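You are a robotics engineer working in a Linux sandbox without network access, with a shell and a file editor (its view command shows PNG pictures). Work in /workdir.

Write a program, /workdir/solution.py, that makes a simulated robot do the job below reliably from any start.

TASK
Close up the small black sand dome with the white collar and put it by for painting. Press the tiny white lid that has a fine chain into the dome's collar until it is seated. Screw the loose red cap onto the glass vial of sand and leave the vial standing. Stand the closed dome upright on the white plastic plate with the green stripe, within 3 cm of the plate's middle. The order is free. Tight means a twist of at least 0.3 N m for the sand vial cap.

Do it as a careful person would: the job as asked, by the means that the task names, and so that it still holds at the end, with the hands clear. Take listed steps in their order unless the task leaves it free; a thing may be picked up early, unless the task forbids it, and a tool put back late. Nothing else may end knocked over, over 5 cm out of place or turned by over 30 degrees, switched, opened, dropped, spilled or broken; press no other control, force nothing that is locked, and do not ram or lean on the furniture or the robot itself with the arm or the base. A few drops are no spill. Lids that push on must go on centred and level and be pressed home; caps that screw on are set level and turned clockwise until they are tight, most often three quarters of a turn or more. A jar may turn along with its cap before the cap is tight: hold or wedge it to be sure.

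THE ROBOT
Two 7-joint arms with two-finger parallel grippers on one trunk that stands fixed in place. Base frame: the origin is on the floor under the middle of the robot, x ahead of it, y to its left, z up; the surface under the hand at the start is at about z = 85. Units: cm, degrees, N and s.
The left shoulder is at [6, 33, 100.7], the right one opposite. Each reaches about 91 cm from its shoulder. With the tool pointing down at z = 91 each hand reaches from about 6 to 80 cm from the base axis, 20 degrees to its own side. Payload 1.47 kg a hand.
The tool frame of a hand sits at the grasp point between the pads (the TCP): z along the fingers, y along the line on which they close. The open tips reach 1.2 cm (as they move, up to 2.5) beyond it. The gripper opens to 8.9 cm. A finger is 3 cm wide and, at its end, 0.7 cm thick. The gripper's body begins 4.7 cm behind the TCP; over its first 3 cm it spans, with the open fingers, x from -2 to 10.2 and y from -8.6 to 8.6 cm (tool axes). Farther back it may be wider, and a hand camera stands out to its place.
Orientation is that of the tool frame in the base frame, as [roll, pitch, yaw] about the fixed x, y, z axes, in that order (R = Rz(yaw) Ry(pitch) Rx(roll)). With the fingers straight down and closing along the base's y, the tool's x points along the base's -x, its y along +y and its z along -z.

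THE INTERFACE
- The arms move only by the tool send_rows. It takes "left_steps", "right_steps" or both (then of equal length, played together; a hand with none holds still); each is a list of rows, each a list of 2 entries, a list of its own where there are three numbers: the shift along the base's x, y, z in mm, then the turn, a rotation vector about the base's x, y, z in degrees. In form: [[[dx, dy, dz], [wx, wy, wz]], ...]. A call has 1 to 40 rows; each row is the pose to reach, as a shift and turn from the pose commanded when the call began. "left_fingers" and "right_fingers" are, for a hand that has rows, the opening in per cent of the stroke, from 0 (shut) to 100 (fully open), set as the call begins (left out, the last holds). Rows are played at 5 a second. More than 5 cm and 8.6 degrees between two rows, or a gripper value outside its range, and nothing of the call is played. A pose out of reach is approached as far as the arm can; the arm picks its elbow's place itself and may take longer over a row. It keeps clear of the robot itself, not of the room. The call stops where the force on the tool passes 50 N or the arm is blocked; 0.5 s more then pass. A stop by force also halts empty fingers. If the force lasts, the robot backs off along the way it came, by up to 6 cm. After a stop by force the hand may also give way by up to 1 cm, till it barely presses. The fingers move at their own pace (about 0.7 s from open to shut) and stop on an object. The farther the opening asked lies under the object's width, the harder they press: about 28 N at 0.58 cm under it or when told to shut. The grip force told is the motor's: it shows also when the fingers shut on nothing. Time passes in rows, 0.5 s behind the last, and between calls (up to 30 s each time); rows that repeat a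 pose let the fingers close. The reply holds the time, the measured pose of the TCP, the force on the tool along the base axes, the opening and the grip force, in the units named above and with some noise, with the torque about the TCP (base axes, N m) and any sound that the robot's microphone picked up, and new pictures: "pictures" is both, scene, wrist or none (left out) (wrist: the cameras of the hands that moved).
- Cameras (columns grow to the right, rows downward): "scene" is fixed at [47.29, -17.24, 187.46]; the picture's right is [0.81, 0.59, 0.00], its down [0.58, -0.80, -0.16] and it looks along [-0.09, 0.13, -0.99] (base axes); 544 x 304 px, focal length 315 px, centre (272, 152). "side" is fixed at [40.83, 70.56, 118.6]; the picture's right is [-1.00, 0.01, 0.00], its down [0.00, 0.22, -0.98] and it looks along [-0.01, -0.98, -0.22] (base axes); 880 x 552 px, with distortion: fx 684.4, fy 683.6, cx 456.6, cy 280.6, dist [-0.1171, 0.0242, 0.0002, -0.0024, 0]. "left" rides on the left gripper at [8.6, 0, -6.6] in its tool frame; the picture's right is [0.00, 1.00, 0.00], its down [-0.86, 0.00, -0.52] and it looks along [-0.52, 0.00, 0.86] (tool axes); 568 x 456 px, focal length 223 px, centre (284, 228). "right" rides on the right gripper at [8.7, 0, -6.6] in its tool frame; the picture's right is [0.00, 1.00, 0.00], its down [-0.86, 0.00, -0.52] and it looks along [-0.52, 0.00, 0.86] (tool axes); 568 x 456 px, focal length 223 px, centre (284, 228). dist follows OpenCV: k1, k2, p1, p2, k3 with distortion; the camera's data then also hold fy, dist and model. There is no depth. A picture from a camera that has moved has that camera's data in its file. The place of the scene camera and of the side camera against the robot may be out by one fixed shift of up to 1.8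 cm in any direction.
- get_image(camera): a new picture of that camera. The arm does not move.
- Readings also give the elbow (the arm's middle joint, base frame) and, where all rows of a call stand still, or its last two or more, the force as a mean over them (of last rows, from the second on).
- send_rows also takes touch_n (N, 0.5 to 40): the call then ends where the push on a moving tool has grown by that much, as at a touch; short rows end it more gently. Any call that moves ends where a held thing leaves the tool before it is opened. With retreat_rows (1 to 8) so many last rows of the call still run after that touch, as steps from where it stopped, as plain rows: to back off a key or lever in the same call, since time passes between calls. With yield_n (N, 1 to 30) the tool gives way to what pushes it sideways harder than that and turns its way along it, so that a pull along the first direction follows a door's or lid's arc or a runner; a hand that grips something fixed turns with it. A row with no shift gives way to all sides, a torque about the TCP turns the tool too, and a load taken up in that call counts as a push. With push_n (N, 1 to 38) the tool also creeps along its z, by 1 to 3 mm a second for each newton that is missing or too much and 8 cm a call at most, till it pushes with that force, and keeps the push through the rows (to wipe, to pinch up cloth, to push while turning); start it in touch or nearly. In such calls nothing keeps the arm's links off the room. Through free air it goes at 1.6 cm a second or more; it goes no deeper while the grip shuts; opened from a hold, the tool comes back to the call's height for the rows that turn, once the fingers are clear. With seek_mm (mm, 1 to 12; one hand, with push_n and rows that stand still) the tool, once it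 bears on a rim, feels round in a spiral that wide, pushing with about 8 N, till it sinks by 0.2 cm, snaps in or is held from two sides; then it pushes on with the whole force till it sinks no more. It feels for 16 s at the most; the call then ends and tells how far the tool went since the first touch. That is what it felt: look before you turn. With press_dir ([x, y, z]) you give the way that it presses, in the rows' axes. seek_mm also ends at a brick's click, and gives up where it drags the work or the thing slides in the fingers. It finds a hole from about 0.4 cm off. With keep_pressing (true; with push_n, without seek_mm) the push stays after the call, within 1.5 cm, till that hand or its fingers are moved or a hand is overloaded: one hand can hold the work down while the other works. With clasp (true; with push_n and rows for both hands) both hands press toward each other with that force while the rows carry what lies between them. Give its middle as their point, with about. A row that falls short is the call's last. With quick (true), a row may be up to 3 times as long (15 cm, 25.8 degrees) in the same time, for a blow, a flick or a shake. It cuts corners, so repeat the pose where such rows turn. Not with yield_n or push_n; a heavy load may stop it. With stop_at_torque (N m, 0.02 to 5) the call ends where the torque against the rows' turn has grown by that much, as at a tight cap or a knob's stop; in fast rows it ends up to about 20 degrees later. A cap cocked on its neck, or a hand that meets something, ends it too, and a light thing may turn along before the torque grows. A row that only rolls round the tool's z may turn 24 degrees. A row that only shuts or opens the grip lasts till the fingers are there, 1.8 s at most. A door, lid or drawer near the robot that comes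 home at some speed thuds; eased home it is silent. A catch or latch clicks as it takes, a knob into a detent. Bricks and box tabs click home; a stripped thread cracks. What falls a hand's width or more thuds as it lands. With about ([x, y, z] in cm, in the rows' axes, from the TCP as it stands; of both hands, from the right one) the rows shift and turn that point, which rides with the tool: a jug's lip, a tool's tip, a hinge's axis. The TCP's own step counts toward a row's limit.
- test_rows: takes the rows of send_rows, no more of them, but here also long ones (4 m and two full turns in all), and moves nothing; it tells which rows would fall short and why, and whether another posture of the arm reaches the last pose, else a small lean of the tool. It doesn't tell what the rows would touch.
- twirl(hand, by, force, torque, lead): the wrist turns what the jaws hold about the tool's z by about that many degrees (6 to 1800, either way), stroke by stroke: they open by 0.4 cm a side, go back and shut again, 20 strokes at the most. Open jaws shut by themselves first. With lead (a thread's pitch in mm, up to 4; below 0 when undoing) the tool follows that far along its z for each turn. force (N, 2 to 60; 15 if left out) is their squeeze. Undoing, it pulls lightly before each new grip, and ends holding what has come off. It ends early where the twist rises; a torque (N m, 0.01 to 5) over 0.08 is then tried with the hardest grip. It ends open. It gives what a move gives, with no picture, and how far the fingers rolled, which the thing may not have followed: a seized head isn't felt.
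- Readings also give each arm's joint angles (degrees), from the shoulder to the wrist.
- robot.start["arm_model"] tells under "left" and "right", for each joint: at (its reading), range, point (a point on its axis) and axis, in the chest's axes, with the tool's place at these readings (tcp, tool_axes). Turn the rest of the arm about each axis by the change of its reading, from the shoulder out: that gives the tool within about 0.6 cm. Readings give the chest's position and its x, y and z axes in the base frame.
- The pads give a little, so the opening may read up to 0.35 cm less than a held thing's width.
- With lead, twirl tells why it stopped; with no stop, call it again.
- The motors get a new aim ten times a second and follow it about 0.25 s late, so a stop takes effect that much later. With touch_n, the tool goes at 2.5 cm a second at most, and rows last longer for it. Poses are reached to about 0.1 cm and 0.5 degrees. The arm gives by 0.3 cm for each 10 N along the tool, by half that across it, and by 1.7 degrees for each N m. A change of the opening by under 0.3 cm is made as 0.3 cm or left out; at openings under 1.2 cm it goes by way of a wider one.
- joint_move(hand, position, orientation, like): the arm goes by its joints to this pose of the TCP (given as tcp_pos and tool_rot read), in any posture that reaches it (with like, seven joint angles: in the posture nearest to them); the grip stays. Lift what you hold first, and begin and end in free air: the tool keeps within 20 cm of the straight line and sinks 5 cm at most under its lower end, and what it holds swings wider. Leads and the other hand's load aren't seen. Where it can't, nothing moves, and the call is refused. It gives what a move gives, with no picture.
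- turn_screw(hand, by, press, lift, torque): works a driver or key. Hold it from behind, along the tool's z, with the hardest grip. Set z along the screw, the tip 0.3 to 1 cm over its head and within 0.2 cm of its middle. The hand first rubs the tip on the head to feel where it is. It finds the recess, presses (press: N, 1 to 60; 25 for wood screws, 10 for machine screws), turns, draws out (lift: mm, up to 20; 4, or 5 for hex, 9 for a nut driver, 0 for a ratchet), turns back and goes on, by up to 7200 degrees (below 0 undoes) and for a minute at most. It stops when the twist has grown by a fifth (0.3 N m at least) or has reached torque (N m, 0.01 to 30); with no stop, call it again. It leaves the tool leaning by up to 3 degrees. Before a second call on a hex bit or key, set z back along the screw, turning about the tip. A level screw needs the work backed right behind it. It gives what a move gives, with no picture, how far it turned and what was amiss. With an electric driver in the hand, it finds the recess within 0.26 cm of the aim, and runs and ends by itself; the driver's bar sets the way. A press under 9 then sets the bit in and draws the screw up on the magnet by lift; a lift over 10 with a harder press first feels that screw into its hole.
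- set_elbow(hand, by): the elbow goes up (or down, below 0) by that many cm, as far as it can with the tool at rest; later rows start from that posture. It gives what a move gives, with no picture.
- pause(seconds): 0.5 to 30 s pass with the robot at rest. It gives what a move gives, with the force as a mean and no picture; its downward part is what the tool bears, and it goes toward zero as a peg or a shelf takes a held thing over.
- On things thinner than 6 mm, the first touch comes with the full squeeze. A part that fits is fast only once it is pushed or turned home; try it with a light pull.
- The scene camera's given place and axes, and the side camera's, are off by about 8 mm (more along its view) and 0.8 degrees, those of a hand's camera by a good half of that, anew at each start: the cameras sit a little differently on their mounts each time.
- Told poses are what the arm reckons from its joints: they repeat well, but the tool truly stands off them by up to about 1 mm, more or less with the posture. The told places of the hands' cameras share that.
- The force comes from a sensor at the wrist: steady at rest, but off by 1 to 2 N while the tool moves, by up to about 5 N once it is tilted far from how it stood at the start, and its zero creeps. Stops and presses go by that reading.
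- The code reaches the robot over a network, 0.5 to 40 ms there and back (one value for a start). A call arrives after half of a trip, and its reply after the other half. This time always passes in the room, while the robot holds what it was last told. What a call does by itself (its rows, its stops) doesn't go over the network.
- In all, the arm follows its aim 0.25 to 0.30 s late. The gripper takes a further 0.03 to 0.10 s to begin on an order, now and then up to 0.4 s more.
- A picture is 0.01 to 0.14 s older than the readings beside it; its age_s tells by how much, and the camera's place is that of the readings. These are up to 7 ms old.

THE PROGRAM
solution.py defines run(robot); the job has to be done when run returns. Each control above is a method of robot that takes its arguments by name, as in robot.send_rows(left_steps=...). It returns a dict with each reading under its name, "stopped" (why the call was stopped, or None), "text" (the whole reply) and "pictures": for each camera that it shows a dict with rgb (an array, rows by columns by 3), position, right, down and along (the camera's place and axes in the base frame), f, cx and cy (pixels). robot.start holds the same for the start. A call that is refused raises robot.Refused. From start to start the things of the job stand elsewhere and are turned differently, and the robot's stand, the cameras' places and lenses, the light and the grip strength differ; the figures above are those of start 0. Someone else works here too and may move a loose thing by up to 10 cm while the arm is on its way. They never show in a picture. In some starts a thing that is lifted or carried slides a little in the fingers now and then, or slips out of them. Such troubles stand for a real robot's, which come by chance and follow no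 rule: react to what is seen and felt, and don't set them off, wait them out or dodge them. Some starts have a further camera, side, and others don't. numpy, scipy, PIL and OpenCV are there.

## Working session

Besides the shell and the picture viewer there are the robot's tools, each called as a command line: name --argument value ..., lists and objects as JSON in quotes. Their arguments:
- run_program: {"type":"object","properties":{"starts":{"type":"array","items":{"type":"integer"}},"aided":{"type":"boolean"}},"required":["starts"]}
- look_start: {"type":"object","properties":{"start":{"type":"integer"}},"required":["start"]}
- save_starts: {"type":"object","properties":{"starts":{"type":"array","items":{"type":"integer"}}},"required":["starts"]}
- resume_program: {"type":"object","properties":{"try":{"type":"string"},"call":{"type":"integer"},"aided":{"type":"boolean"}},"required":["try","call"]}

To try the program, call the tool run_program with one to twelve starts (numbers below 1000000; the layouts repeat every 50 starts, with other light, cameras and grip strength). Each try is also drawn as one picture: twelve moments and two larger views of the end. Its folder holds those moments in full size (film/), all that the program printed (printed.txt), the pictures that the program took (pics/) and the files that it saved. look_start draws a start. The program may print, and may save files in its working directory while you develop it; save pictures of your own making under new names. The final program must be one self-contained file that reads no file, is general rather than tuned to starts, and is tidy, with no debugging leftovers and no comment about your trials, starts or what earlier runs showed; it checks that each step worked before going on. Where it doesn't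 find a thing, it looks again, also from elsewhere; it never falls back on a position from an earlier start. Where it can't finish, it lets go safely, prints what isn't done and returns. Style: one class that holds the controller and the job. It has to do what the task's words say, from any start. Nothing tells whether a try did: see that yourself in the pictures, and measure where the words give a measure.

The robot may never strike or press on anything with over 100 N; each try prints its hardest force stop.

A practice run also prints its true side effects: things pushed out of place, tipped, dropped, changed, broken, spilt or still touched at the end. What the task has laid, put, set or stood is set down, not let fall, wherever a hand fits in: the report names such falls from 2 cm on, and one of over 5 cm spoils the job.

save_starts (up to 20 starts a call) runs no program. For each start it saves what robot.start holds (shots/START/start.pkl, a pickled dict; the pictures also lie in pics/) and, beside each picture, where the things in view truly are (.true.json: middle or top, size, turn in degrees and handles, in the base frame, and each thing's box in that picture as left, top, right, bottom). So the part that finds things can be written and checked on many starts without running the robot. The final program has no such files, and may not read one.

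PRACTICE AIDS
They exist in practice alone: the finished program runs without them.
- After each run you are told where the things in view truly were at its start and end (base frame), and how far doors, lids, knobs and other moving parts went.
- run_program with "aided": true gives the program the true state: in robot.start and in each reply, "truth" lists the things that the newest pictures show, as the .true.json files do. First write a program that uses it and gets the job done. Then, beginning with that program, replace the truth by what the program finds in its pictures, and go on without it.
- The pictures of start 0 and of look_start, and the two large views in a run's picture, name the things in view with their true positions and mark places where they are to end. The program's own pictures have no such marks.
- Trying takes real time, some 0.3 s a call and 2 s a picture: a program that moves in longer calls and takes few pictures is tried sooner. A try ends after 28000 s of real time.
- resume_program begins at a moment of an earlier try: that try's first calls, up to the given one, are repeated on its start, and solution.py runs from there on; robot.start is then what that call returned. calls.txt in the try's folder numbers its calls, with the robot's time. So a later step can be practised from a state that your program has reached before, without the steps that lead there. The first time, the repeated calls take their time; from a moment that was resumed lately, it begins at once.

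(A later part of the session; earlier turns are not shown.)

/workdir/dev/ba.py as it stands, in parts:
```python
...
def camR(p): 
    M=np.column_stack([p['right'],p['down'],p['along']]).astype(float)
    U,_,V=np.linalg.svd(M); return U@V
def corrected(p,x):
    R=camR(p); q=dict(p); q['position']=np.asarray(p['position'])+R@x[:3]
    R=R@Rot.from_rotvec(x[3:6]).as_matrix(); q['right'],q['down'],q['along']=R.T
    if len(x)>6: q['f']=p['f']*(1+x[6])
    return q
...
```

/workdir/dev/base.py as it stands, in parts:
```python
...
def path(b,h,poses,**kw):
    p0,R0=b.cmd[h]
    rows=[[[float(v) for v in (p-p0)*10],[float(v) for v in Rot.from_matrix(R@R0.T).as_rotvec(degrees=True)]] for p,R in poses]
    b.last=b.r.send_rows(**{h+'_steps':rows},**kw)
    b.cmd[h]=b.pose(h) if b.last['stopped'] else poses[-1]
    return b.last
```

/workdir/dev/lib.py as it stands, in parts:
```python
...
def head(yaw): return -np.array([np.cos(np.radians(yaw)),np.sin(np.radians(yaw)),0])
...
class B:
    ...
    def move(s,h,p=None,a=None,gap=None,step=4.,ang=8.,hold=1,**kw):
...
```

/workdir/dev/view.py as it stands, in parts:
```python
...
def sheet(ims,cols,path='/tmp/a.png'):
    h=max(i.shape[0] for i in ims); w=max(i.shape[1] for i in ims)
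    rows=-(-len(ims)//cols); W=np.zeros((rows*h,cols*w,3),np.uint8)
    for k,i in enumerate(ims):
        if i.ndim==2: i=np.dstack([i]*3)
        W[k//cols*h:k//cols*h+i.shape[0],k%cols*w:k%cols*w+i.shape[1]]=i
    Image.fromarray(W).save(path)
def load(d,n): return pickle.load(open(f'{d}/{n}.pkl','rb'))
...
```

View /tmp/a.png

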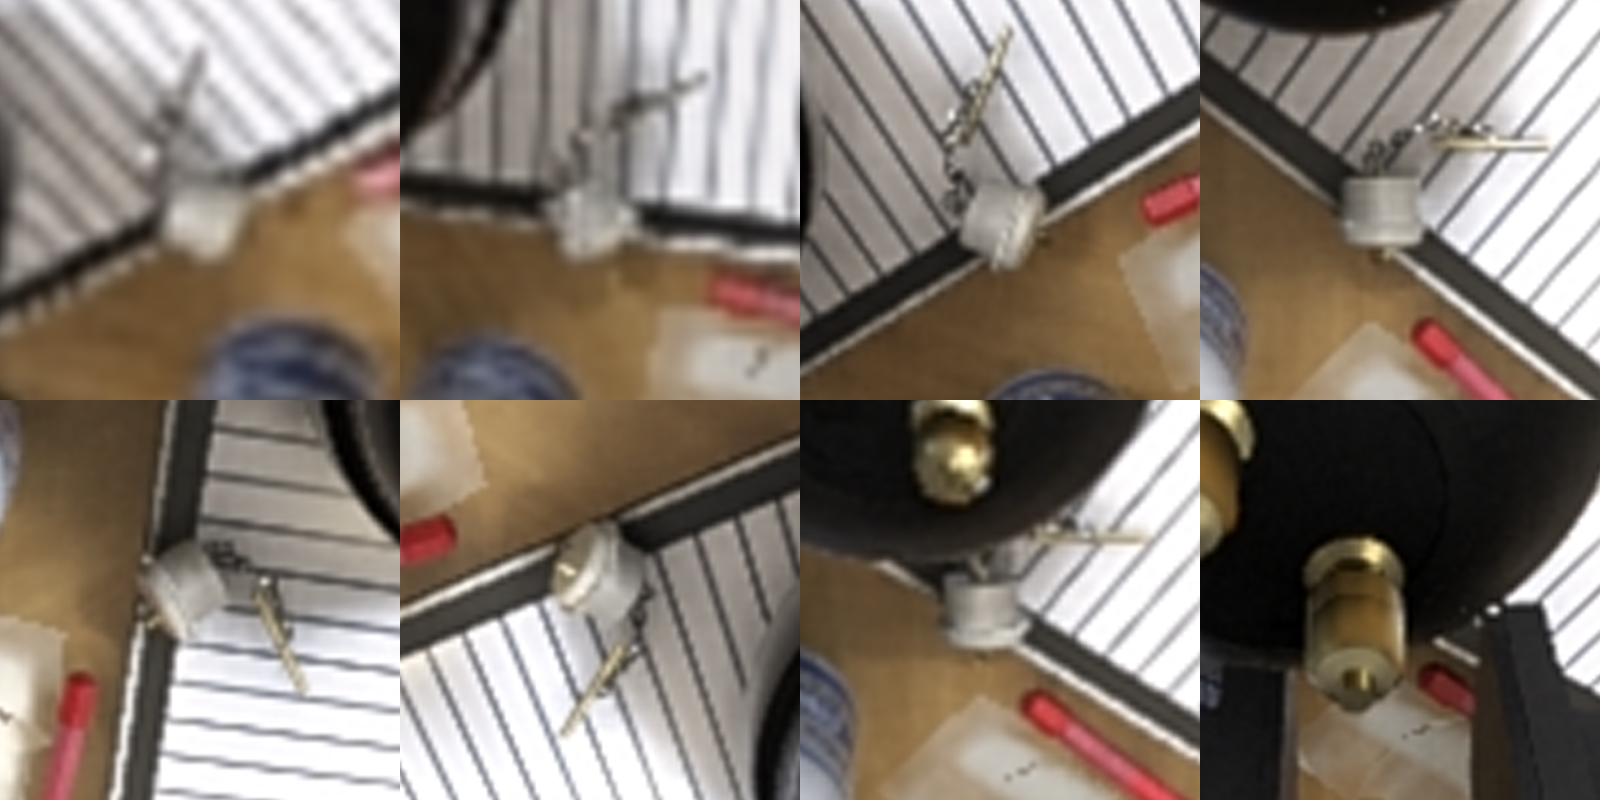

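```bash
cd /workdir; cat > dev/hm.py <<'E'
import numpy as np, cv2
from ba import camR
def plane(p,z,s=1):
    "homography: (x,y,1) on the plane at height z -> pixel index"
    R=camR(p); K=np.array([[p['f']*s,0,p['cx']*s-.5],[0,p['f']*s,p['cy']*s-.5],[0,0,1]])
    return K@R.T@np.column_stack([[1,0,0],[0,1,0],np.array([0,0,z])-p['position']])
def feat(p,s):
    I=cv2.resize(p['rgb'],None,fx=s,fy=s,interpolation=cv2.INTER_AREA).astype(np.float32)
    L=np.log(cv2.GaussianBlur(I,(0,0),.7)+20)
    g=L.mean(2); hp=g-cv2.GaussianBlur(g,(0,0),2.)
    n=hp/np.sqrt(cv2.GaussianBlur(hp*hp,(0,0),2.)+.006**2)
    return np.dstack([n*.5,(g-np.median(g))*2,(L[...,0]-L[...,2])*4]).astype(np.float32)
def depth(ps,F,i,zs,s):
    h,w=F[i].shape[:2]; C=np.empty((len(zs),h,w),np.float32)
    for k,z in enumerate(zs):
        Hi=np.linalg.inv(plane(ps[i],z,s)); b1=np.full((h,w),3,np.float32); b2=b1.copy()
        for j in range(len(ps)):
            if j==i: continue
            G=cv2.warpPerspective(F[j],plane(ps[j],z,s)@Hi,(w,h),flags=cv2.INTER_LINEAR|cv2.WARP_INVERSE_MAP,borderValue=(9,9,9))
            d=np.minimum(cv2.transform(cv2.absdiff(G,F[i]),np.ones((1,3),np.float32)),2.)
            d=cv2.blur(d,(7,7))
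            b2=np.minimum(b2,np.maximum(b1,d)); b1=np.minimum(b1,d)
        C[k]=(b1+b2)/2
    k=C.argmin(0); return zs[k],C.min(0),C
E
cat > /tmp/v.py <<'E'
import sys,time; sys.path.insert(0,'dev')
from view import *
from ba import *
from hm import *
ps=[load('runs/026_start11',n)[0] for n in range(6)]
x=np.load('dev/x11.npy'); x[:3]=[-0.509,-0.395,-0.447]; x[3:]=np.radians([-0.114,-0.224,0.173])
ps=[corrected(p,x) for p in ps]
s=1
F=[feat(p,s) for p in ps]; zs=np.r_[np.arange(84.8,86,.1),np.arange(86,99,.25)]
ims=[]
for i in (1,2,3):
    t=time.time(); z,c,C=depth(ps,F,i,zs,s); print(time.time()-t)
    im=cv2.applyColorMap((np.sqrt(np.clip((z-84.8)/14,0,1))*255).astype(np.uint8),cv2.COLORMAP_TURBO)[...,::-1]
    ims.append(im); ims.append((np.clip(c/1.2,0,1)*255).astype(np.uint8))
sheet(ims[::2]+ims[1::2],3)
E
python /tmp/v.py
```

```text
1.0463075637817383
0.9024910926818848
0.7965807914733887
```

View /tmp/a.png

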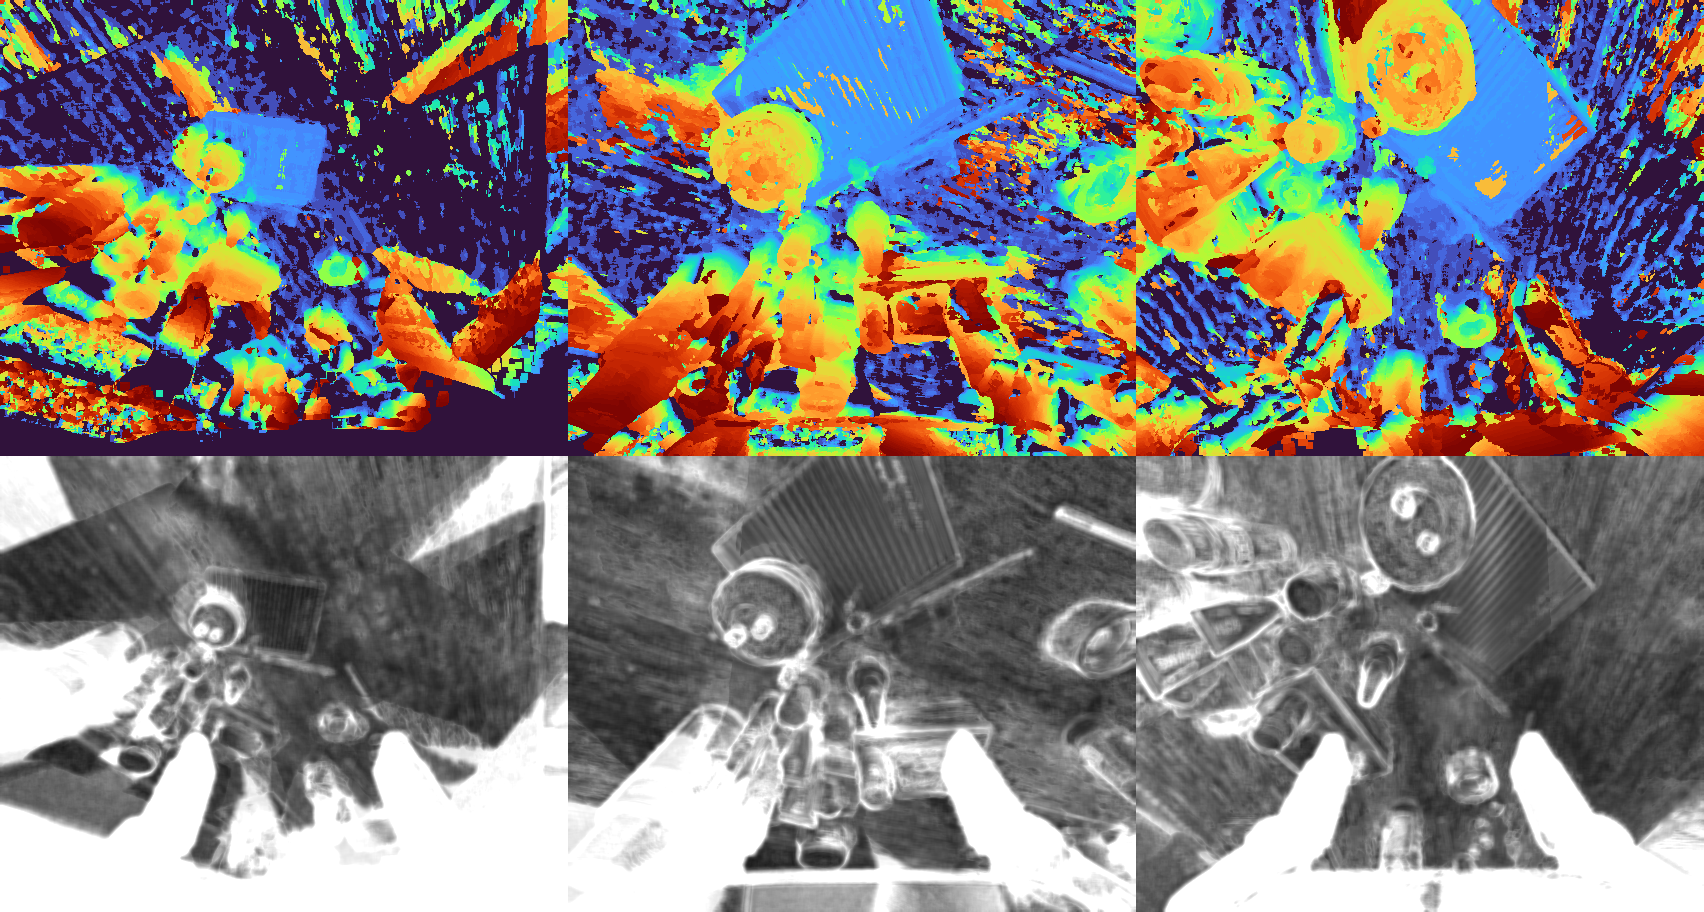

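```bash
cd /workdir; cat > /tmp/v.py <<'E'
import sys,time; sys.path.insert(0,'dev')
from view import *
from ba import *
from hm import *
import geo
D=[load('runs/026_start11',n) for n in range(6)]
ps=[d[0] for d in D]
x=np.load('dev/x11.npy'); x[:3]=[-0.509,-0.395,-0.447]; x[3:]=np.radians([-0.114,-0.224,0.173])
ps=[corrected(p,x) for p in ps]
s=1
F=[feat(p,s) for p in ps]; zs=np.r_[np.arange(84.8,86,.1),np.arange(86,99,.25)]
own=np.zeros((456,568),np.uint8)
for sg in(-1,1): cv2.fillPoly(own,[np.array([[284+sg*75,268],[284+sg*135,268],[284+sg*284,440],[284+sg*100,456]])],1)
own[405:]=1
for f in F: f[own>0]=9
Z=[]
for i in range(6):
    z,c,C=depth(ps,F,i,zs,s); z=cv2.medianBlur(z.astype(np.float32),5); z[(own>0)|(c>1.3)]=np.nan; Z.append(z)
k=5;n=150;x0,y0=68+15,18+15
A=np.array([[0,-1/k,x0],[-1/k,0,y0],[0,0,1]])
H=np.full((n,n),85.,np.float32);H2=H.copy()
for z in np.arange(85.2,98,.2):
    V=np.array([cv2.warpPerspective(d,plane(p,z)@A,(n,n),flags=cv2.INTER_NEAREST|cv2.WARP_INVERSE_MAP,borderValue=np.nan) for p,d in zip(ps,Z)])
    free=(V<z-.25).sum(0); hit=(abs(V-z)<.35).sum(0); 
    H[(hit>=2)&(free<=1)&(hit>2*free)]=z; H2[(free==0)&(hit>=1)]=z
ims=[]
for h in(H,H2):
    im=cv2.applyColorMap((np.sqrt(np.clip((h-85)/13,0,1))*255).astype(np.uint8),cv2.COLORMAP_TURBO)[...,::-1]
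    im=cv2.resize(im,None,fx=5,fy=5,interpolation=cv2.INTER_NEAREST)
    for c,r in (((72.2,18.7),1.5),((69.4,10.6),3),((68.6,16.3),.7)): cv2.circle(im,(int((y0-c[1])*k*5+2),int((x0-c[0])*k*5+2)),int(r*k*5),(255,255,255),1)
    ims.append(im)
sheet(ims,2)
E
python /tmp/v.py
```

```text
(no output)
```

View /tmp/a.png

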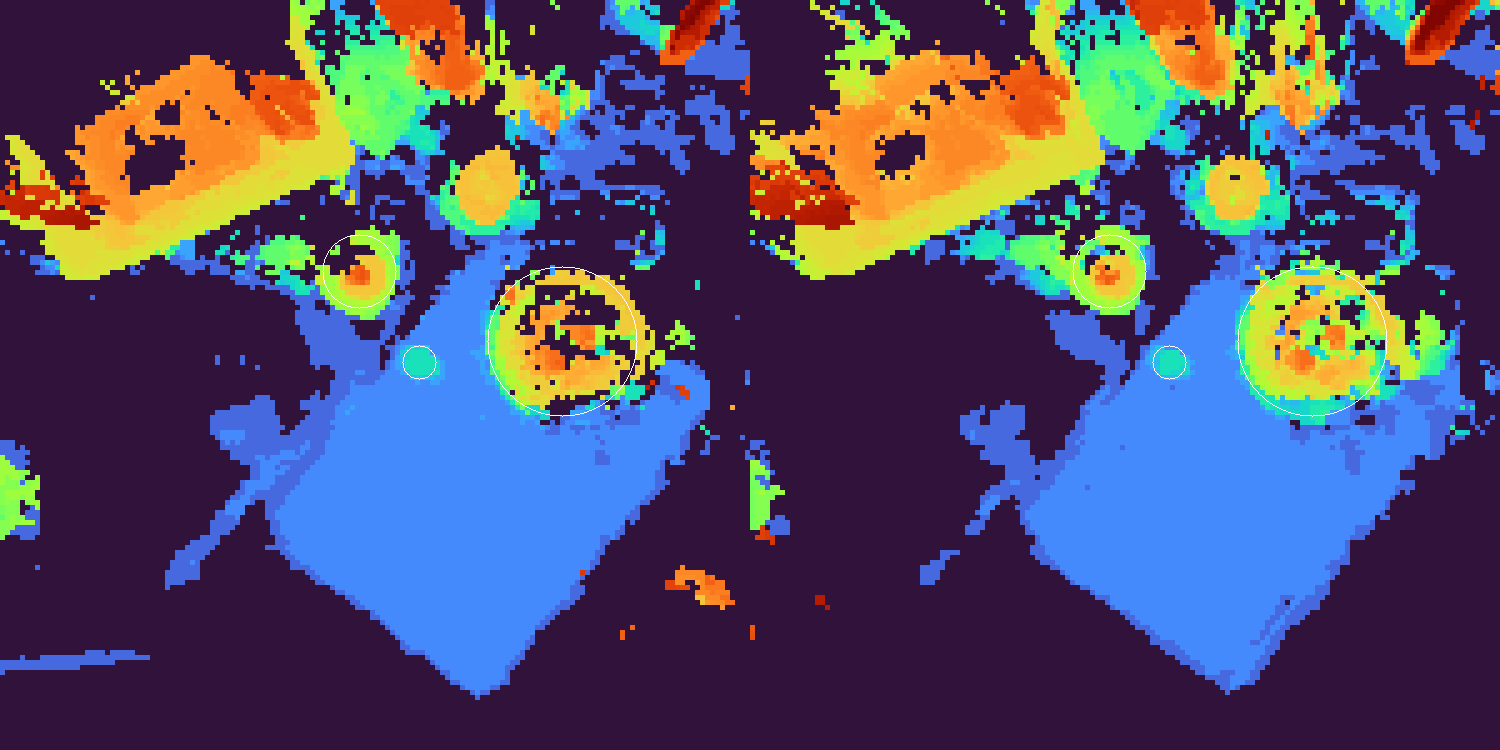

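```bash
cd /workdir; cat dev/e16.py; echo ------; cat dev/e19.py; echo -----; sed -n '/^def run/,$p' runs/010_start11/solution.py; echo ----; sed -n '/^def run/,$p' runs/012_start11/solution.py
```

```text
def run(robot):
    b=B(robot); Z=np.array([0,0,1.]); h='right'
    print([l for l in b.last['text'].split('\n') if 'allow' in l],b.last['right_joint angles'])
    def turn(a,n=6,**k):
        b.last=brief(robot.send_rows(right_steps=[[[0,0,0],[0,0,-a*i/n]] for i in range(1,n+1)],**k),h); tr(b.shot(h),'vial')
    turn(40); turn(40,push_n=5); turn(40,push_n=15); turn(40,push_n=30); turn(40,push_n=15); turn(40,push_n=15)
------
def run(robot):
    b=B(robot); h='right'; g='left'
    p=b.pose(h)[0]; Y=-270
    b.move(h,gap=0,hold=3); b.say(h)
    for k in range(9):
        b.move(h,None,Y-40,ang=6,hold=2,stop_at_torque=.34,push_n=4); b.say(h); b.say(g); tr(b.shot(g),'vial')
        if b.last['stopped']: break
        b.move(h,gap=3.8,hold=2)
        b.move(h,None,Y+40); b.move(h,gap=0,hold=3)
    for k in range(3):
        b.last=robot.pause(seconds=1); b.say(h); b.say(g)
    for k in range(6):
        b.move(h,None,b.cmd[h][1]-[1,0,0],hold=2); b.say(h); b.say(g); tr(b.shot(g),'vial')
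-----
def run(robot):
    b=B(robot)
    H=np.array([39.6,-3.4,89.4])
    r=b.shot('left'); t=get(r,'lid chain toggle'); p,R=b.pose('left')
    off=p-np.array(t['centre']); u=unit([.68,-.73,0]); Z=np.array([0,0,1.])
    def to(r,z,**k):
        b.move('left',H+u*r+Z*z+off,R,**k); tr(b.shot('left'),'toggle')
    to(1.8,.6,step=.5,hold=3)
    to(1.8,-.3,step=.2)
    to(1.8,-.9,step=.2)
    to(1.4,1.3,step=.6,hold=0)
    to(-.5,1.2,step=.6,hold=0)
    to(-.4,.4,step=.2,hold=0)
    to(0,-.3,step=.2,hold=0)
    to(0,-1.2,step=.2)
    to(0,-1.9,step=.2)
----
def run(robot):
    b=B(robot); b.verbose=1
    H=np.array([39.6,-3.4,89.4])
    p,R=b.pose('left'); p=p+[.17,.1,0]
    b.move('left',p-[0,0,.5],R,step=.2); tr(b.shot('left'),'dome lid')
    b.last=brief(robot.send_rows(left_steps=[STILL]*10,push_n=12,seek_mm=3,press_dir=[0,0,-1]),'left'); tr(b.shot('left'),'dome lid','sand dome')
    b.move('left',None,None,fingers=pc(2.2),hold=4); tr(b.shot('left'),'dome lid','sand dome')
    p,R=b.pose('left')
    b.move('left',p+[0,0,3],R,step=1); tr(b.shot('left'),'dome lid','sand dome')
    b.move('left',H+[0,0,2.42+1.6],down(90),fingers=0,hold=3); 
    b.move('left',H+[0,0,2.42-.3],down(90),step=.08,touch_n=2); tr(b.shot('left'),'dome lid','sand dome')
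    p,R=b.pose('left')
    for k in range(1,9):
        b.last=brief(robot.send_rows(left_steps=[[[0,0,-2],[0,0,0]]]*3),'left')
    b.move('left',p+[0,0,4],R,step=1); tr(b.shot('left'),'dome lid','sand dome')
```

```bash
cd /workdir; for r in 006 019 024; do echo "--- $r"; sed -n '/^def run/,$p' runs/${r}_start11/solution.py; done; cat runs/019_start11/printed.txt | cut -c1-200 | tail -30
```

```text
--- 006
def run(robot):
    b=B(robot)
    F=np.array([68.6,16.5,86.1])
    R=rz(9)@ry(-2)@rx(-62)@down(90)
    L=np.array([-1.5+.35,0,tipz(1.4)-.55]); T=F-R@L
    b.move('left',[55,20,108],down(90),fingers=pc(1.9))
    b.move('left',T+[-6,0,14],R)
    b.move('left',T+[-1,0,6],R)
    b.move('left',T+[0,0,1.0],R,step=1,touch_n=3)
    b.move('left',T+[0,0,-.4],R,step=.1,touch_n=2); b.shot('left')
    b.move('left',b.pose('left')[0]+[0,0,.03],R)
    b.move('left',None,None,fingers=pc(1.25),hold=5); b.shot('left')
    b.move('left',T+[0,0,2],R,step=.5); b.shot('left')
    b.move('left',T+[-6,0,8],R,step=2); b.shot('left')
    a=np.array([.05,.97,.22]); a=R.T@unit(a)
    w=np.cross(R@a,[0,0,1]); R2=Rot.from_rotvec(unit(w)*np.arccos((R@a)[2])).as_matrix()@R
    P=np.array([50,8,97.])
    b.move('left',P-R2@L,R2,step=2,ang=5,hold=5); b.shot('left'); b.shot('side')
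    print(b.last['left_joint angles'],b.last['left_elbow'])
--- 019
def run(robot):
    b=B(robot); R=down(90); Z=np.array([0,0,1.])
    C=np.array([39.4,-3.4,0])
    b.move('left',C+Z*94,R,fingers=pc(2.4),hold=4)
    b.move('left',C+Z*92.18,R,step=.5,hold=2)
    b.move('left',None,None,fingers=pc(.7),hold=5); brief(b.last,'left')
    b.move('left',C+Z*92.6,R,step=.5); r=b.shot('left'); tr(r,'dome lid','sand dome')
    H=np.array([39.77,-3.14,92.17])
    pts=sorted([(a,c) for a in np.arange(-.15,.16,.05) for c in np.arange(-.15,.16,.05)],key=lambda q:-np.hypot(*q))[12:]
    for a,c in pts:
        q=H+[a,c,0]
        b.move('left',q+Z*.45,R,step=.3,hold=0)
        b.move('left',q-Z*.15,R,step=.15,hold=1); p,Q=b.pose('left'); E=p+Q@[0,0,2.8]; F=b.last['left_contact_force']
        print(round(a,2),round(c,2),(E-H)[:2].round(2),round(92.17-p[2],2),F[2],end=' | ')
        if 92.17-p[2]>.09 and F[2]<1.5:
            print('IN'); tr(b.shot('left'),'dome lid','sand dome'); break
        b.move('left',q+Z*.45,R,step=.3,hold=0)
    b.move('left',q-Z*.3,R,step=.15,hold=1); brief(b.last,'left')
    b.move('left',None,None,fingers=pc(2.2),hold=4); brief(b.last,'left'); r=b.shot('left'); tr(r,'dome lid','sand dome')
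    b.move('left',q+Z*3,R,step=1); tr(b.shot('left'),'dome lid','sand dome')
    b.move('left',q+Z*1.5,R,fingers=0,hold=3); 
    b.move('left',q-Z*.6,R,step=.08,touch_n=2); brief(b.last,'left'); tr(b.shot('left'),'dome lid','sand dome')
    p,R=b.pose('left')
    for k in range(1,9):
        b.last=brief(robot.send_rows(left_steps=[[[0,0,-2],[0,0,0]]]*3),'left')
    b.cmd['left']=(p-Z*1.6,R)
    b.move('left',p+[0,0,3],R,step=1); tr(b.shot('left'),'dome lid','sand dome')
--- 024
def run(robot):
    b=B(robot); h='right'; g='left'
    b.move(g,[35,35,115],90)
    C=np.array([51,-23,85.]); V=np.array([47.6,-8.1,85.])
    Y=90
    b.move(h,C+Z*12,Y-360+40,gap=4.5); b.say(h,1)
    for k in range(3):
        t=get(b.shot(h),'sand vial cap'); C[:2]=t['centre'][:2]
        b.move(h,C+Z*6,gap=4.5); b.move(h,C+Z*2.6,step=3,hold=2)
        b.move(h,gap=2.5,hold=4); b.say(h)
        b.move(h,C+Z*12,step=2)
        if b.last['right_finger_force']>5: break
        b.move(h,C+Z*12,gap=4.5)
    a=(Y,-75); R=att(a); T=V+Z*3.2-R@[0,0,1.6]; u=head(Y)
    b.move(g,T-u*8+Z*15,a,gap=4.5); b.shot(g); b.say(g,1)
    b.move(g,T-u*4,a,step=3)
    b.move(g,T,a,step=1)
    b.move(g,gap=3.2,hold=3); b.move(g,gap=0,hold=4); b.say(g,1); tr(b.shot(g),'vial')
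    b.move(h,V+Z*12,step=3,hold=2); tr(b.shot(h),'vial'); b.shot(g)
    for dx,dy in ((.4,0),(.3,0),(.2,0),(0,.3),(0,.2),(0,-.2),(-.2,0),(0,0)):
        b.move(h,V+[dx,dy,9.7],step=1)
        b.move(h,V+[dx,dy,8],step=.1,touch_n=3); b.say(h); tr(b.shot(g),'vial')
        if dx or dy: b.move(h,V+[dx,dy,9.7],step=1)
   [39.42, -3.4, 92.17] [179.6, 0.3, -89.8] F [0.2, 0.1, 0.4] T [-0.02, 0.04, -0.01] gap 1.44 17.3 t 93.4 []
     sand dome [39.8, -3.1, 87.2] 8.0 0
     chained dome lid [39.5, -3.4, 90.2] 54.0 1
0.05 0.15 [0.12 0.11] 0.02 2.6 | 0.15 0.05 [ 0.18 -0.01] 0.03 3.3 | -0.05 0.15 [-0.05  0.11] 0.14 0.6 | IN
     sand dome [39.7, -3.1, 87.2] 8.0 0
     chained dome lid [39.8, -3.1, 89.7] 54.0 1
   [39.76, -3.03, 91.81] [179.6, 0.3, -89.8] F [0.1, 0.2, 0.4] T [-0.04, 0.02, -0.01] gap 1.44 17.8 t 105.1 []
   [39.76, -3.03, 91.81] [179.6, 0.3, -89.8] F [0.1, 0.2, 0.4] T [-0.04, 0.01, -0.01] gap 2.23 0.0 t 106.8 []
     sand dome [39.7, -3.1, 87.2] 8.0 0
     chained dome lid [39.8, -3.1, 89.3] 56.0 0
     sand dome [39.7, -3.1, 87.2] 8.0 0
     chained dome lid [39.8, -3.1, 89.3] 56.0 0
move left [39.72 -2.99 91.57] -> [39.74, -3.07, 92.4] F [0.1, 0.4, 1.2] gap 0.0 stopped in row 19 (left hand): the force on the tool changed by as much as was asked; the commanded pose now lies on the
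   [39.74, -3.07, 92.4] [179.6, 0.3, -89.8] F [0.1, 0.4, 1.2] T [-0.03, 0.02, -0.01] gap 0.0 20.5 t 114.0 ['heard: snap', "stopped in row 19 (left hand): the force on the tool changed by as much as wa
     sand dome [39.8, -3.1, 87.2] 8.0 0
     chained dome lid [39.8, -3.1, 89.2] 56.0 0
   [39.75, -3.07, 92.39] [179.7, 0.2, -89.8] F [-0.2, 0.7, 3.6] T [-0.05, 0.03, -0.01] gap 0.0 21.6 t 115.1 []
   [39.79, -3.14, 92.38] [179.7, 0.1, -89.8] F [-0.9, 1.4, 6.8] T [-0.05, 0.08, -0.01] gap 0.0 21.8 t 116.2 []
   [39.8, -3.11, 92.37] [179.8, 0.0, -89.8] F [-1.4, 1.1, 9.3] T [0.01, 0.04, -0.01] gap 0.0 21.5 t 117.4 []
   [39.84, -3.18, 92.37] [179.9, -0.1, -89.8] F [-2.0, 1.8, 12.7] T [-0.01, 0.06, -0.02] gap 0.0 22.4 t 118.5 []
   [39.88, -3.16, 92.35] [179.9, -0.1, -89.8] F [-2.1, 2.0, 13.8] T [-0.01, 0.08, -0.02] gap 0.0 21.7 t 119.6 []
   [39.91, -3.26, 92.37] [-179.9, -0.2, -89.8] F [-1.7, 2.4, 16.7] T [0.03, 0.05, -0.01] gap 0.0 22.1 t 120.8 []
   [39.94, -3.28, 92.36] [-179.8, -0.3, -89.8] F [-1.9, 2.8, 19.3] T [0.02, 0.08, -0.02] gap 0.0 22.3 t 121.9 []
   [39.97, -3.36, 92.35] [-179.7, -0.4, -89.8] F [-2.7, 2.8, 22.3] T [0.09, 0.04, -0.02] gap 0.0 21.9 t 123.0 []
     sand dome [39.7, -3.1, 87.2] 8.0 0
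     chained dome lid [39.8, -3.0, 89.2] 56.0 0
```

```bash
cd /workdir; cat > dev/e21.py <<'E'
def run(robot):
    b=B(robot); T={}
    pickle.dump(robot.start,open('start.pkl','wb'))
    def shot(h,n):
        r=b.shot(h,n)
        for t in r['truth']:
            if 'centre' in t: T[t['name']]=np.array(t['centre'])
    park={'left':([30,42,115],30),'right':([30,-42,115],-30)}
    def ring(h,c,z,yaws,rad,n):
        for k,y in enumerate(yaws):
            b.move(h,np.r_[c[:2],z]+head(y)*(rad-8.6),y,step=4.8,ang=8.4); shot(h,f'{n}{k}')
    b.move('right',*park['right'],step=4.8)
    for h,s in (('left',1),('right',-1)):
        for k,(x,y,yaw,lean) in enumerate([(46,24,10,0),(62,26,70,-25),(60,10,30,10),(52,16,150,-10),(44,2,100,-25)]):
            b.move(h,[x,y*s,109],(yaw*s,lean),step=4.8,ang=8.4); shot(h,f'{h[0]}s{k}')
        if s>0:
            b.move(h,[60,20,106],40,step=4.8)
            ring(h,T['chained dome lid'],97,(40,105,170,235),5,'lid')
            b.move(h,b.cmd[h][0]+Z*6)
            ring(h,T['sand dome'],95,(200,120,40),5,'dome')
            ring(h,T['sand dome'],95,(90,),8.6,'domep')
            b.move(h,b.cmd[h][0]+Z*8); b.move(h,*park[h],step=4.8)
        else:
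            ring(h,T['sand vial cap'],96,(-100,-190),6,'cap')
            ring(h,T['sand vial'],96,(-230,-150,-70),6,'vial')
            r=robot.test_rows(right_steps=[[[0,0,50],[0,0,0]],[[500,300,50],[0,0,0]]]); print({k:v for k,v in r.items() if k!='pictures'})
            r=robot.test_rows(right_steps=[[[0,0,50],[0,0,0]]]); print(r['text'])
    pickle.dump(T,open('T.pkl','wb'))
E
cat dev/lib.py dev/e21.py > solution.py
```

```text
(no output)
```

run_program --starts '[0,1,3,5,12,14,17,26]' --aided true

```text
start 0: the program ran to its end; ended at 65 s after 53 calls; force stops 0; side effects: none; picture: runs/027_start0/film.png
truly, at the start (base frame, cm): sand dome middle [36.9, 5.0, 87.2], turned -89.0 degrees; sand vial middle [33.6, -18.5, 88.3], turned 174.0 degrees; styrene plate middle [45.9, -35.5, 85.2], turned 99.0 degrees; sand vial cap middle [51.0, -23.0, 85.5], turned -90.0 degrees; brass wire offcut middle [56.0, -3.5, 85.2], turned -88.0 degrees; fine paint brush middle [59.9, -27.3, 85.3], turned 82.0 degrees; pin vice middle [56.7, -15.3, 85.4], turned 84.0 degrees; soft dusting brush middle [64.5, -29.0, 85.5], turned 96.0 degrees; sanding block middle [61.0, -45.0, 86.5], turned -82.0 degrees; engine black jar lid middle [70.0, -18.0, 88.8], turned -90.0 degrees; ruled memo pad middle [64.7, 13.5, 85.2], turned -128.0 degrees
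truly, at the end (base frame, cm): sand dome middle [36.9, 5.0, 87.2], turned -89.0 degrees; sand vial middle [33.6, -18.5, 88.3], turned 174.0 degrees; styrene plate middle [45.9, -35.5, 85.2], turned 99.0 degrees; sand vial cap middle [51.0, -23.0, 85.5], turned -90.0 degrees; pin vice middle [56.7, -15.3, 85.4], turned 84.0 degrees; fine paint brush middle [59.9, -27.3, 85.3], turned 82.0 degrees; brass wire offcut middle [56.0, -3.5, 85.2], turned -88.0 degrees; soft dusting brush middle [64.5, -29.0, 85.5], turned 96.0 degrees; engine black jar lid middle [70.0, -18.0, 88.8], turned -90.0 degrees; engine black paint jar middle [70.0, -18.0, 87.0], turned -90.0 degrees; sanding block middle [61.0, -45.0, 86.5], turned -82.0 degrees; lid blank middle [58.0, 44.0, 85.5], turned -90.0 degrees; needle file middle [56.7, 33.5, 85.1], turned -86.0 degrees; brush pot middle [77.0, -30.0, 88.7], turned -90.0 degrees; silicone lid mould middle [63.0, 35.0, 86.6], turned -90.0 degrees
truly, parts that move: lid chain toggle turns from 0 (shut) to 110 (open) degrees: -9.2 at the start, -9.2 to -9.2 on the way, -9.2 at the end; parts box lid turns from 0 (shut) to 105 (open) degrees: -0 at the start, -0 to -0 on the way, -0 at the end; smokebox door turns from 0 (shut) to 100 (open) degrees: 0 at the start, 0 to 0 on the way, 0 at the end; locomotive bell turns from 0 (shut) to 50 (open) degrees: 0 at the start, 0 to 0 on the way, 0 at the end; leading wheels turns from 0 (shut) to 360 (open) degrees: -0 at the start, -0 to -0 on the way, -0 at the end; first driving wheels turns from 0 (shut) to 360 (open) degrees: -0 at the start, -0 to -0 on the way, -0 at the end
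{'stopped': None, 'text': 'right hand would fall short: row 2 (row 2: the arm is stretched; short by 21.7 cm and 0.0 degrees; no clear posture reaches the last pose from here)', 'right hand would fall short': 'row 2 (row 2: the arm is stretched; short by 21.7 cm and 0.0 degrees; no clear posture reaches the last pose from here)', 'truth': [{'name': 'sand dome', 'centre': [36.9, 5.0, 87.2], 'size': [4.5, 4.5, 4.4], 'yaw': -89.0, 'tilt': 0, 'foot_top_z': [85.0, 89.4]}, {'name': 'sand vial', 'centre': [33.6, -18.5, 88.3], 'size': [2.8, 2.8, 6.6], 'yaw': 174.0, 'tilt': 0, 'foot_top_z': [85.0, 91.6]}, {'name': 'styrene plate', 'centre': [45.9, -35.5, 85.2], 'size': [12.0, 8.4, 0.4], 'yaw': 99.0, 'tilt': 0, 'foot_top_z': [85.0, 85.4]}, {'name': 'sand vial cap', 'centre': [51.0, -23.0, 85.5], 'size': [2.9, 2.9, 1.1], 'yaw': -90.0, 'tilt': 0, 'foot_top_z': [85.0, 86.1]}, {'name': 'pin vice', 'centre': [56.7, -15.3, 85.4], 'size': [9.4, 0.8, 0.8], 'yaw': 84.0, 'tilt': 0, 'foot_top_z': [85.0, 85.8]}, {'name': 'fine paint brush', 'centre': [59.9, -27.3, 85.3], 'size': [15.3, 0.6, 0.6], 'yaw': 82.0, 'tilt': 0, 'foot_top_z': [85.0, 85.6]}, {'name': 'brass wire offcut', 'centre': [56.0, -3.5, 85.2], 'size': [7.0, 1.2, 0.6], 'yaw': -88.0, 'tilt': 0, 'foot_top_z': [84.9, 85.5]}, {'name': 'soft dusting brush', 'centre': [64.5, -29.0, 85.5], 'size': [16.1, 1.0, 1.0], 'yaw': 96.0, 'tilt': 0, 'foot_top_z': [85.0, 86.0]}, {'name': 'engine black jar lid', 'centre': [70.0, -18.0, 88.8], 'size': [3.5, 3.5, 1.1], 'yaw': -90.0, 'tilt': 0, 'foot_top_z': [88.2, 89.3]}, {'name': 'engine black paint jar', 'centre': [70.0, -18.0, 87.0], 'size': [3.4, 3.4, 4.0], 'yaw': -90.0, 'tilt': 0, 'foot_top_z': [85.0, 89.0]}, {'name': 'sanding block', 'centre': [61.0, -45.0, 86.5], 'size': [11.0, 6.2, 3.0], 'yaw':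 -82.0, 'tilt': 0, 'foot_top_z': [85.0, 88.0]}, {'name': 'lid blank', 'centre': [58.0, 44.0, 85.5], 'size': [1.4, 1.4, 1.0], 'yaw': -90.0, 'tilt': 0, 'foot_top_z': [85.0, 86.0]}, {'name': 'needle file', 'centre': [56.7, 33.5, 85.1], 'size': [14.0, 0.5, 0.3], 'yaw': -86.0, 'tilt': 0, 'foot_top_z': [85.0, 85.3]}, {'name': 'brush pot', 'centre': [77.0, -30.0, 88.7], 'size': [6.0, 6.0, 7.5], 'yaw': -90.0, 'tilt': 0, 'foot_top_z': [85.0, 92.5]}, {'name': 'silicone lid mould', 'centre': [63.0, 35.0, 86.6], 'size': [5.2, 5.2, 3.2], 'yaw': -90.0, 'tilt': 0, 'foot_top_z': [85.0, 88.2]}]}
every row is in reach

start 1: the program ran to its end; ended at 65 s after 53 calls; force stops 0; side effects: none; picture: runs/027_start1/film.png
truly, at the start (base frame, cm): sand dome middle [55.9, 11.8, 87.2], turned -68.0 degrees; sand vial middle [49.5, -14.3, 88.3], turned 123.0 degrees; styrene plate middle [42.0, 5.5, 85.2], turned 64.0 degrees; sand vial cap middle [56.0, -13.0, 85.5], turned -90.0 degrees; brass wire offcut middle [61.0, 6.5, 85.2], turned -88.0 degrees; pin vice middle [61.7, -5.3, 85.4], turned 84.0 degrees; fine paint brush middle [64.9, -17.4, 85.3], turned 82.0 degrees; soft dusting brush middle [69.5, -19.0, 85.5], turned 96.0 degrees; sanding block middle [66.0, -35.0, 86.5], turned -82.0 degrees
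truly, at the end (base frame, cm): sand dome middle [55.9, 11.8, 87.2], turned -68.0 degrees; sand vial middle [49.5, -14.3, 88.3], turned 123.0 degrees; styrene plate middle [42.0, 5.5, 85.2], turned 64.0 degrees; sand vial cap middle [56.0, -13.0, 85.5], turned -90.0 degrees; fine paint brush middle [64.9, -17.4, 85.3], turned 82.0 degrees; pin vice middle [61.7, -5.3, 85.4], turned 84.0 degrees; soft dusting brush middle [69.5, -19.0, 85.5], turned 96.0 degrees; sanding block middle [66.0, -35.0, 86.5], turned -82.0 degrees; engine black jar lid middle [75.0, -8.0, 88.8], turned -90.0 degrees; brass wire offcut middle [61.0, 6.5, 85.2], turned -88.0 degrees; engine black paint jar middle [75.0, -8.0, 87.0], turned -90.0 degrees; brush pot middle [82.0, -20.0, 88.7], turned -90.0 degrees; bench rag middle [69.3, -52.3, 85.1], its own corners [[61.7, -44.6, 85.1], [62.8, -60.4, 85.2], [76.5, -59.7, 85.1], [75.4, -44.0, 85.1]], 100% lying open; needle file middle [61.7, 43.5, 85.1], turned -86.0 degrees; steam dome middle [74.4, 20.6, 89.4], turned -124.0 degrees
truly, parts that move: lid chain toggle turns from 0 (shut) to 110 (open) degrees: -9.2 at the start, -9.2 to -9.2 on the way, -9.2 at the end; parts box lid turns from 0 (shut) to 105 (open) degrees: -0 at the start, -0 to -0 on the way, -0 at the end; smokebox door turns from 0 (shut) to 100 (open) degrees: 0 at the start, 0 to 0 on the way, 0 at the end; near coupling rod turns from 0 (shut) to 360 (open) degrees: 0 at the start, 0 to 0 on the way, 0 at the end; first driving wheels turns from 0 (shut) to 360 (open) degrees: -0 at the start, -0 to -0 on the way, -0 at the end
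rt: row 2 (row 2: the arm is stretched; short by 37.9 cm and 0.0 degrees; no clear posture reaches the last pose from here)', 'right hand would fall short': 'row 2 (row 2: the arm is stretched; short by 37.9 cm and 0.0 degrees; no clear posture reaches the last pose from here)', 'truth': [{'name': 'sand dome', 'centre': [55.9, 11.8, 87.2], 'size': [4.5, 4.5, 4.4], 'yaw': -68.0, 'tilt': 0, 'foot_top_z': [85.0, 89.4]}, {'name': 'sand vial', 'centre': [49.5, -14.3, 88.3], 'size': [2.8, 2.8, 6.6], 'yaw': 123.0, 'tilt': 0, 'foot_top_z': [85.0, 91.6]}, {'name': 'styrene plate', 'centre': [42.0, 5.5, 85.2], 'size': [12.0, 8.4, 0.4], 'yaw': 64.0, 'tilt': 0, 'foot_top_z': [85.0, 85.4]}, {'name': 'sand vial cap', 'centre': [56.0, -13.0, 85.5], 'size': [2.9, 2.9, 1.1], 'yaw': -90.0, 'tilt': 0, 'foot_top_z': [85.0, 86.1]}, {'name': 'fine paint brush', 'centre': [64.9, -17.4, 85.3], 'size': [15.3, 0.6, 0.6], 'yaw': 82.0, 'tilt': 0, 'foot_top_z': [85.0, 85.6]}, {'name': 'pin vice', 'centre': [61.7, -5.3, 85.4], 'size': [9.4, 0.8, 0.8], 'yaw': 84.0, 'tilt': 0, 'foot_top_z': [85.0, 85.8]}, {'name': 'soft dusting brush', 'centre': [69.5, -19.0, 85.5], 'size': [16.1, 1.0, 1.0], 'yaw': 96.0, 'tilt': 0, 'foot_top_z': [85.0, 86.0]}, {'name': 'sanding block', 'centre': [66.0, -35.0, 86.5], 'size': [11.0, 6.2, 3.0], 'yaw': -82.0, 'tilt': 0, 'foot_top_z': [85.0, 88.0]}, {'name': 'engine black jar lid', 'centre': [75.0, -8.0, 88.8], 'size': [3.5, 3.5, 1.1], 'yaw': -90.0, 'tilt': 0, 'foot_top_z': [88.2, 89.3]}, {'name': 'brass wire offcut', 'centre': [61.0, 6.5, 85.2], 'size': [7.0, 1.2, 0.6], 'yaw': -88.0, 'tilt': 0, 'foot_top_z': [84.9, 85.5]}, {'name': 'engine black paint jar', 'centre': [75.0, -8.0, 87.0], 'size': [3.4, 3.4, 4.0], 'yaw': -90.0, 'tilt': 0, 'foot_top_z': [85.0, 89.0]}, {'name':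 'brush pot', 'centre': [82.0, -20.0, 88.7], 'size': [6.0, 6.0, 7.5], 'yaw': -90.0, 'tilt': 0, 'foot_top_z': [85.0, 92.5]}, {'name': 'bench rag', 'centre': [69.3, -52.3, 85.1], 'corners': [[76.5, -59.7, 85.1], [75.4, -44.0, 85.1], [61.7, -44.6, 85.1], [62.8, -60.4, 85.2]], 'top_z': 85.2, 'own_corners': [[61.7, -44.6, 85.1], [62.8, -60.4, 85.2], [76.5, -59.7, 85.1], [75.4, -44.0, 85.1]], 'lies_open': 1.0}, {'name': 'needle file', 'centre': [61.7, 43.5, 85.1], 'size': [14.0, 0.5, 0.3], 'yaw': -86.0, 'tilt': 0, 'foot_top_z': [85.0, 85.3]}, {'name': 'steam dome', 'centre': [74.4, 20.6, 89.4], 'size': [7.0, 6.5, 8.1], 'yaw': -124.0, 'tilt': 0, 'foot_top_z': [85.4, 93.5]}]}
every row is in reach

start 3: the program ran to its end; ended at 65 s after 53 calls; force stops 0; side effects: none; picture: runs/027_start3/film.png
truly, at the start (base frame, cm): sand dome middle [52.6, 8.5, 87.2], turned 170.0 degrees; sand vial middle [38.4, 4.2, 88.3], turned 139.0 degrees; styrene plate middle [40.7, -6.3, 85.2], turned 110.0 degrees; brass wire offcut middle [61.0, 6.5, 85.2], turned -88.0 degrees; sand vial cap middle [56.0, -13.0, 85.5], turned -90.0 degrees; pin vice middle [61.7, -5.3, 85.4], turned 84.0 degrees; ruled memo pad middle [69.7, 23.5, 85.2], turned -128.0 degrees; fine paint brush middle [65.0, -17.3, 85.3], turned 82.0 degrees; steam dome middle [74.4, 20.6, 89.4], turned -124.0 degrees
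truly, at the end (base frame, cm): sand dome middle [52.6, 8.5, 87.2], turned 170.0 degrees; sand vial middle [38.4, 4.2, 88.3], turned 139.0 degrees; styrene plate middle [40.7, -6.3, 85.2], turned 110.0 degrees; brass wire offcut middle [61.0, 6.5, 85.2], turned -88.0 degrees; sand vial cap middle [56.0, -13.0, 85.5], turned -90.0 degrees; pin vice middle [61.7, -5.3, 85.4], turned 84.0 degrees; fine paint brush middle [65.0, -17.3, 85.3], turned 82.0 degrees; engine black jar lid middle [75.0, -8.0, 88.8], turned -90.0 degrees; soft dusting brush middle [69.5, -19.0, 85.5], turned 96.0 degrees; engine black paint jar middle [75.0, -8.0, 87.0], turned -90.0 degrees; ruled memo pad middle [69.7, 23.5, 85.2], turned -128.0 degrees; steam dome middle [74.4, 20.6, 89.4], turned -124.0 degrees; lid chain toggle middle [71.9, 25.5, 85.6], turned to -9.2 degrees (shut 0.0, open 110.0); chained dome lid middle [73.6, 26.3, 86.0], turned 19.0 degrees; needle file middle [61.7, 43.5, 85.1], turned -86.0 degrees; red marking pen middle [68.7, 32.6, 85.3], turned 136.0 degrees
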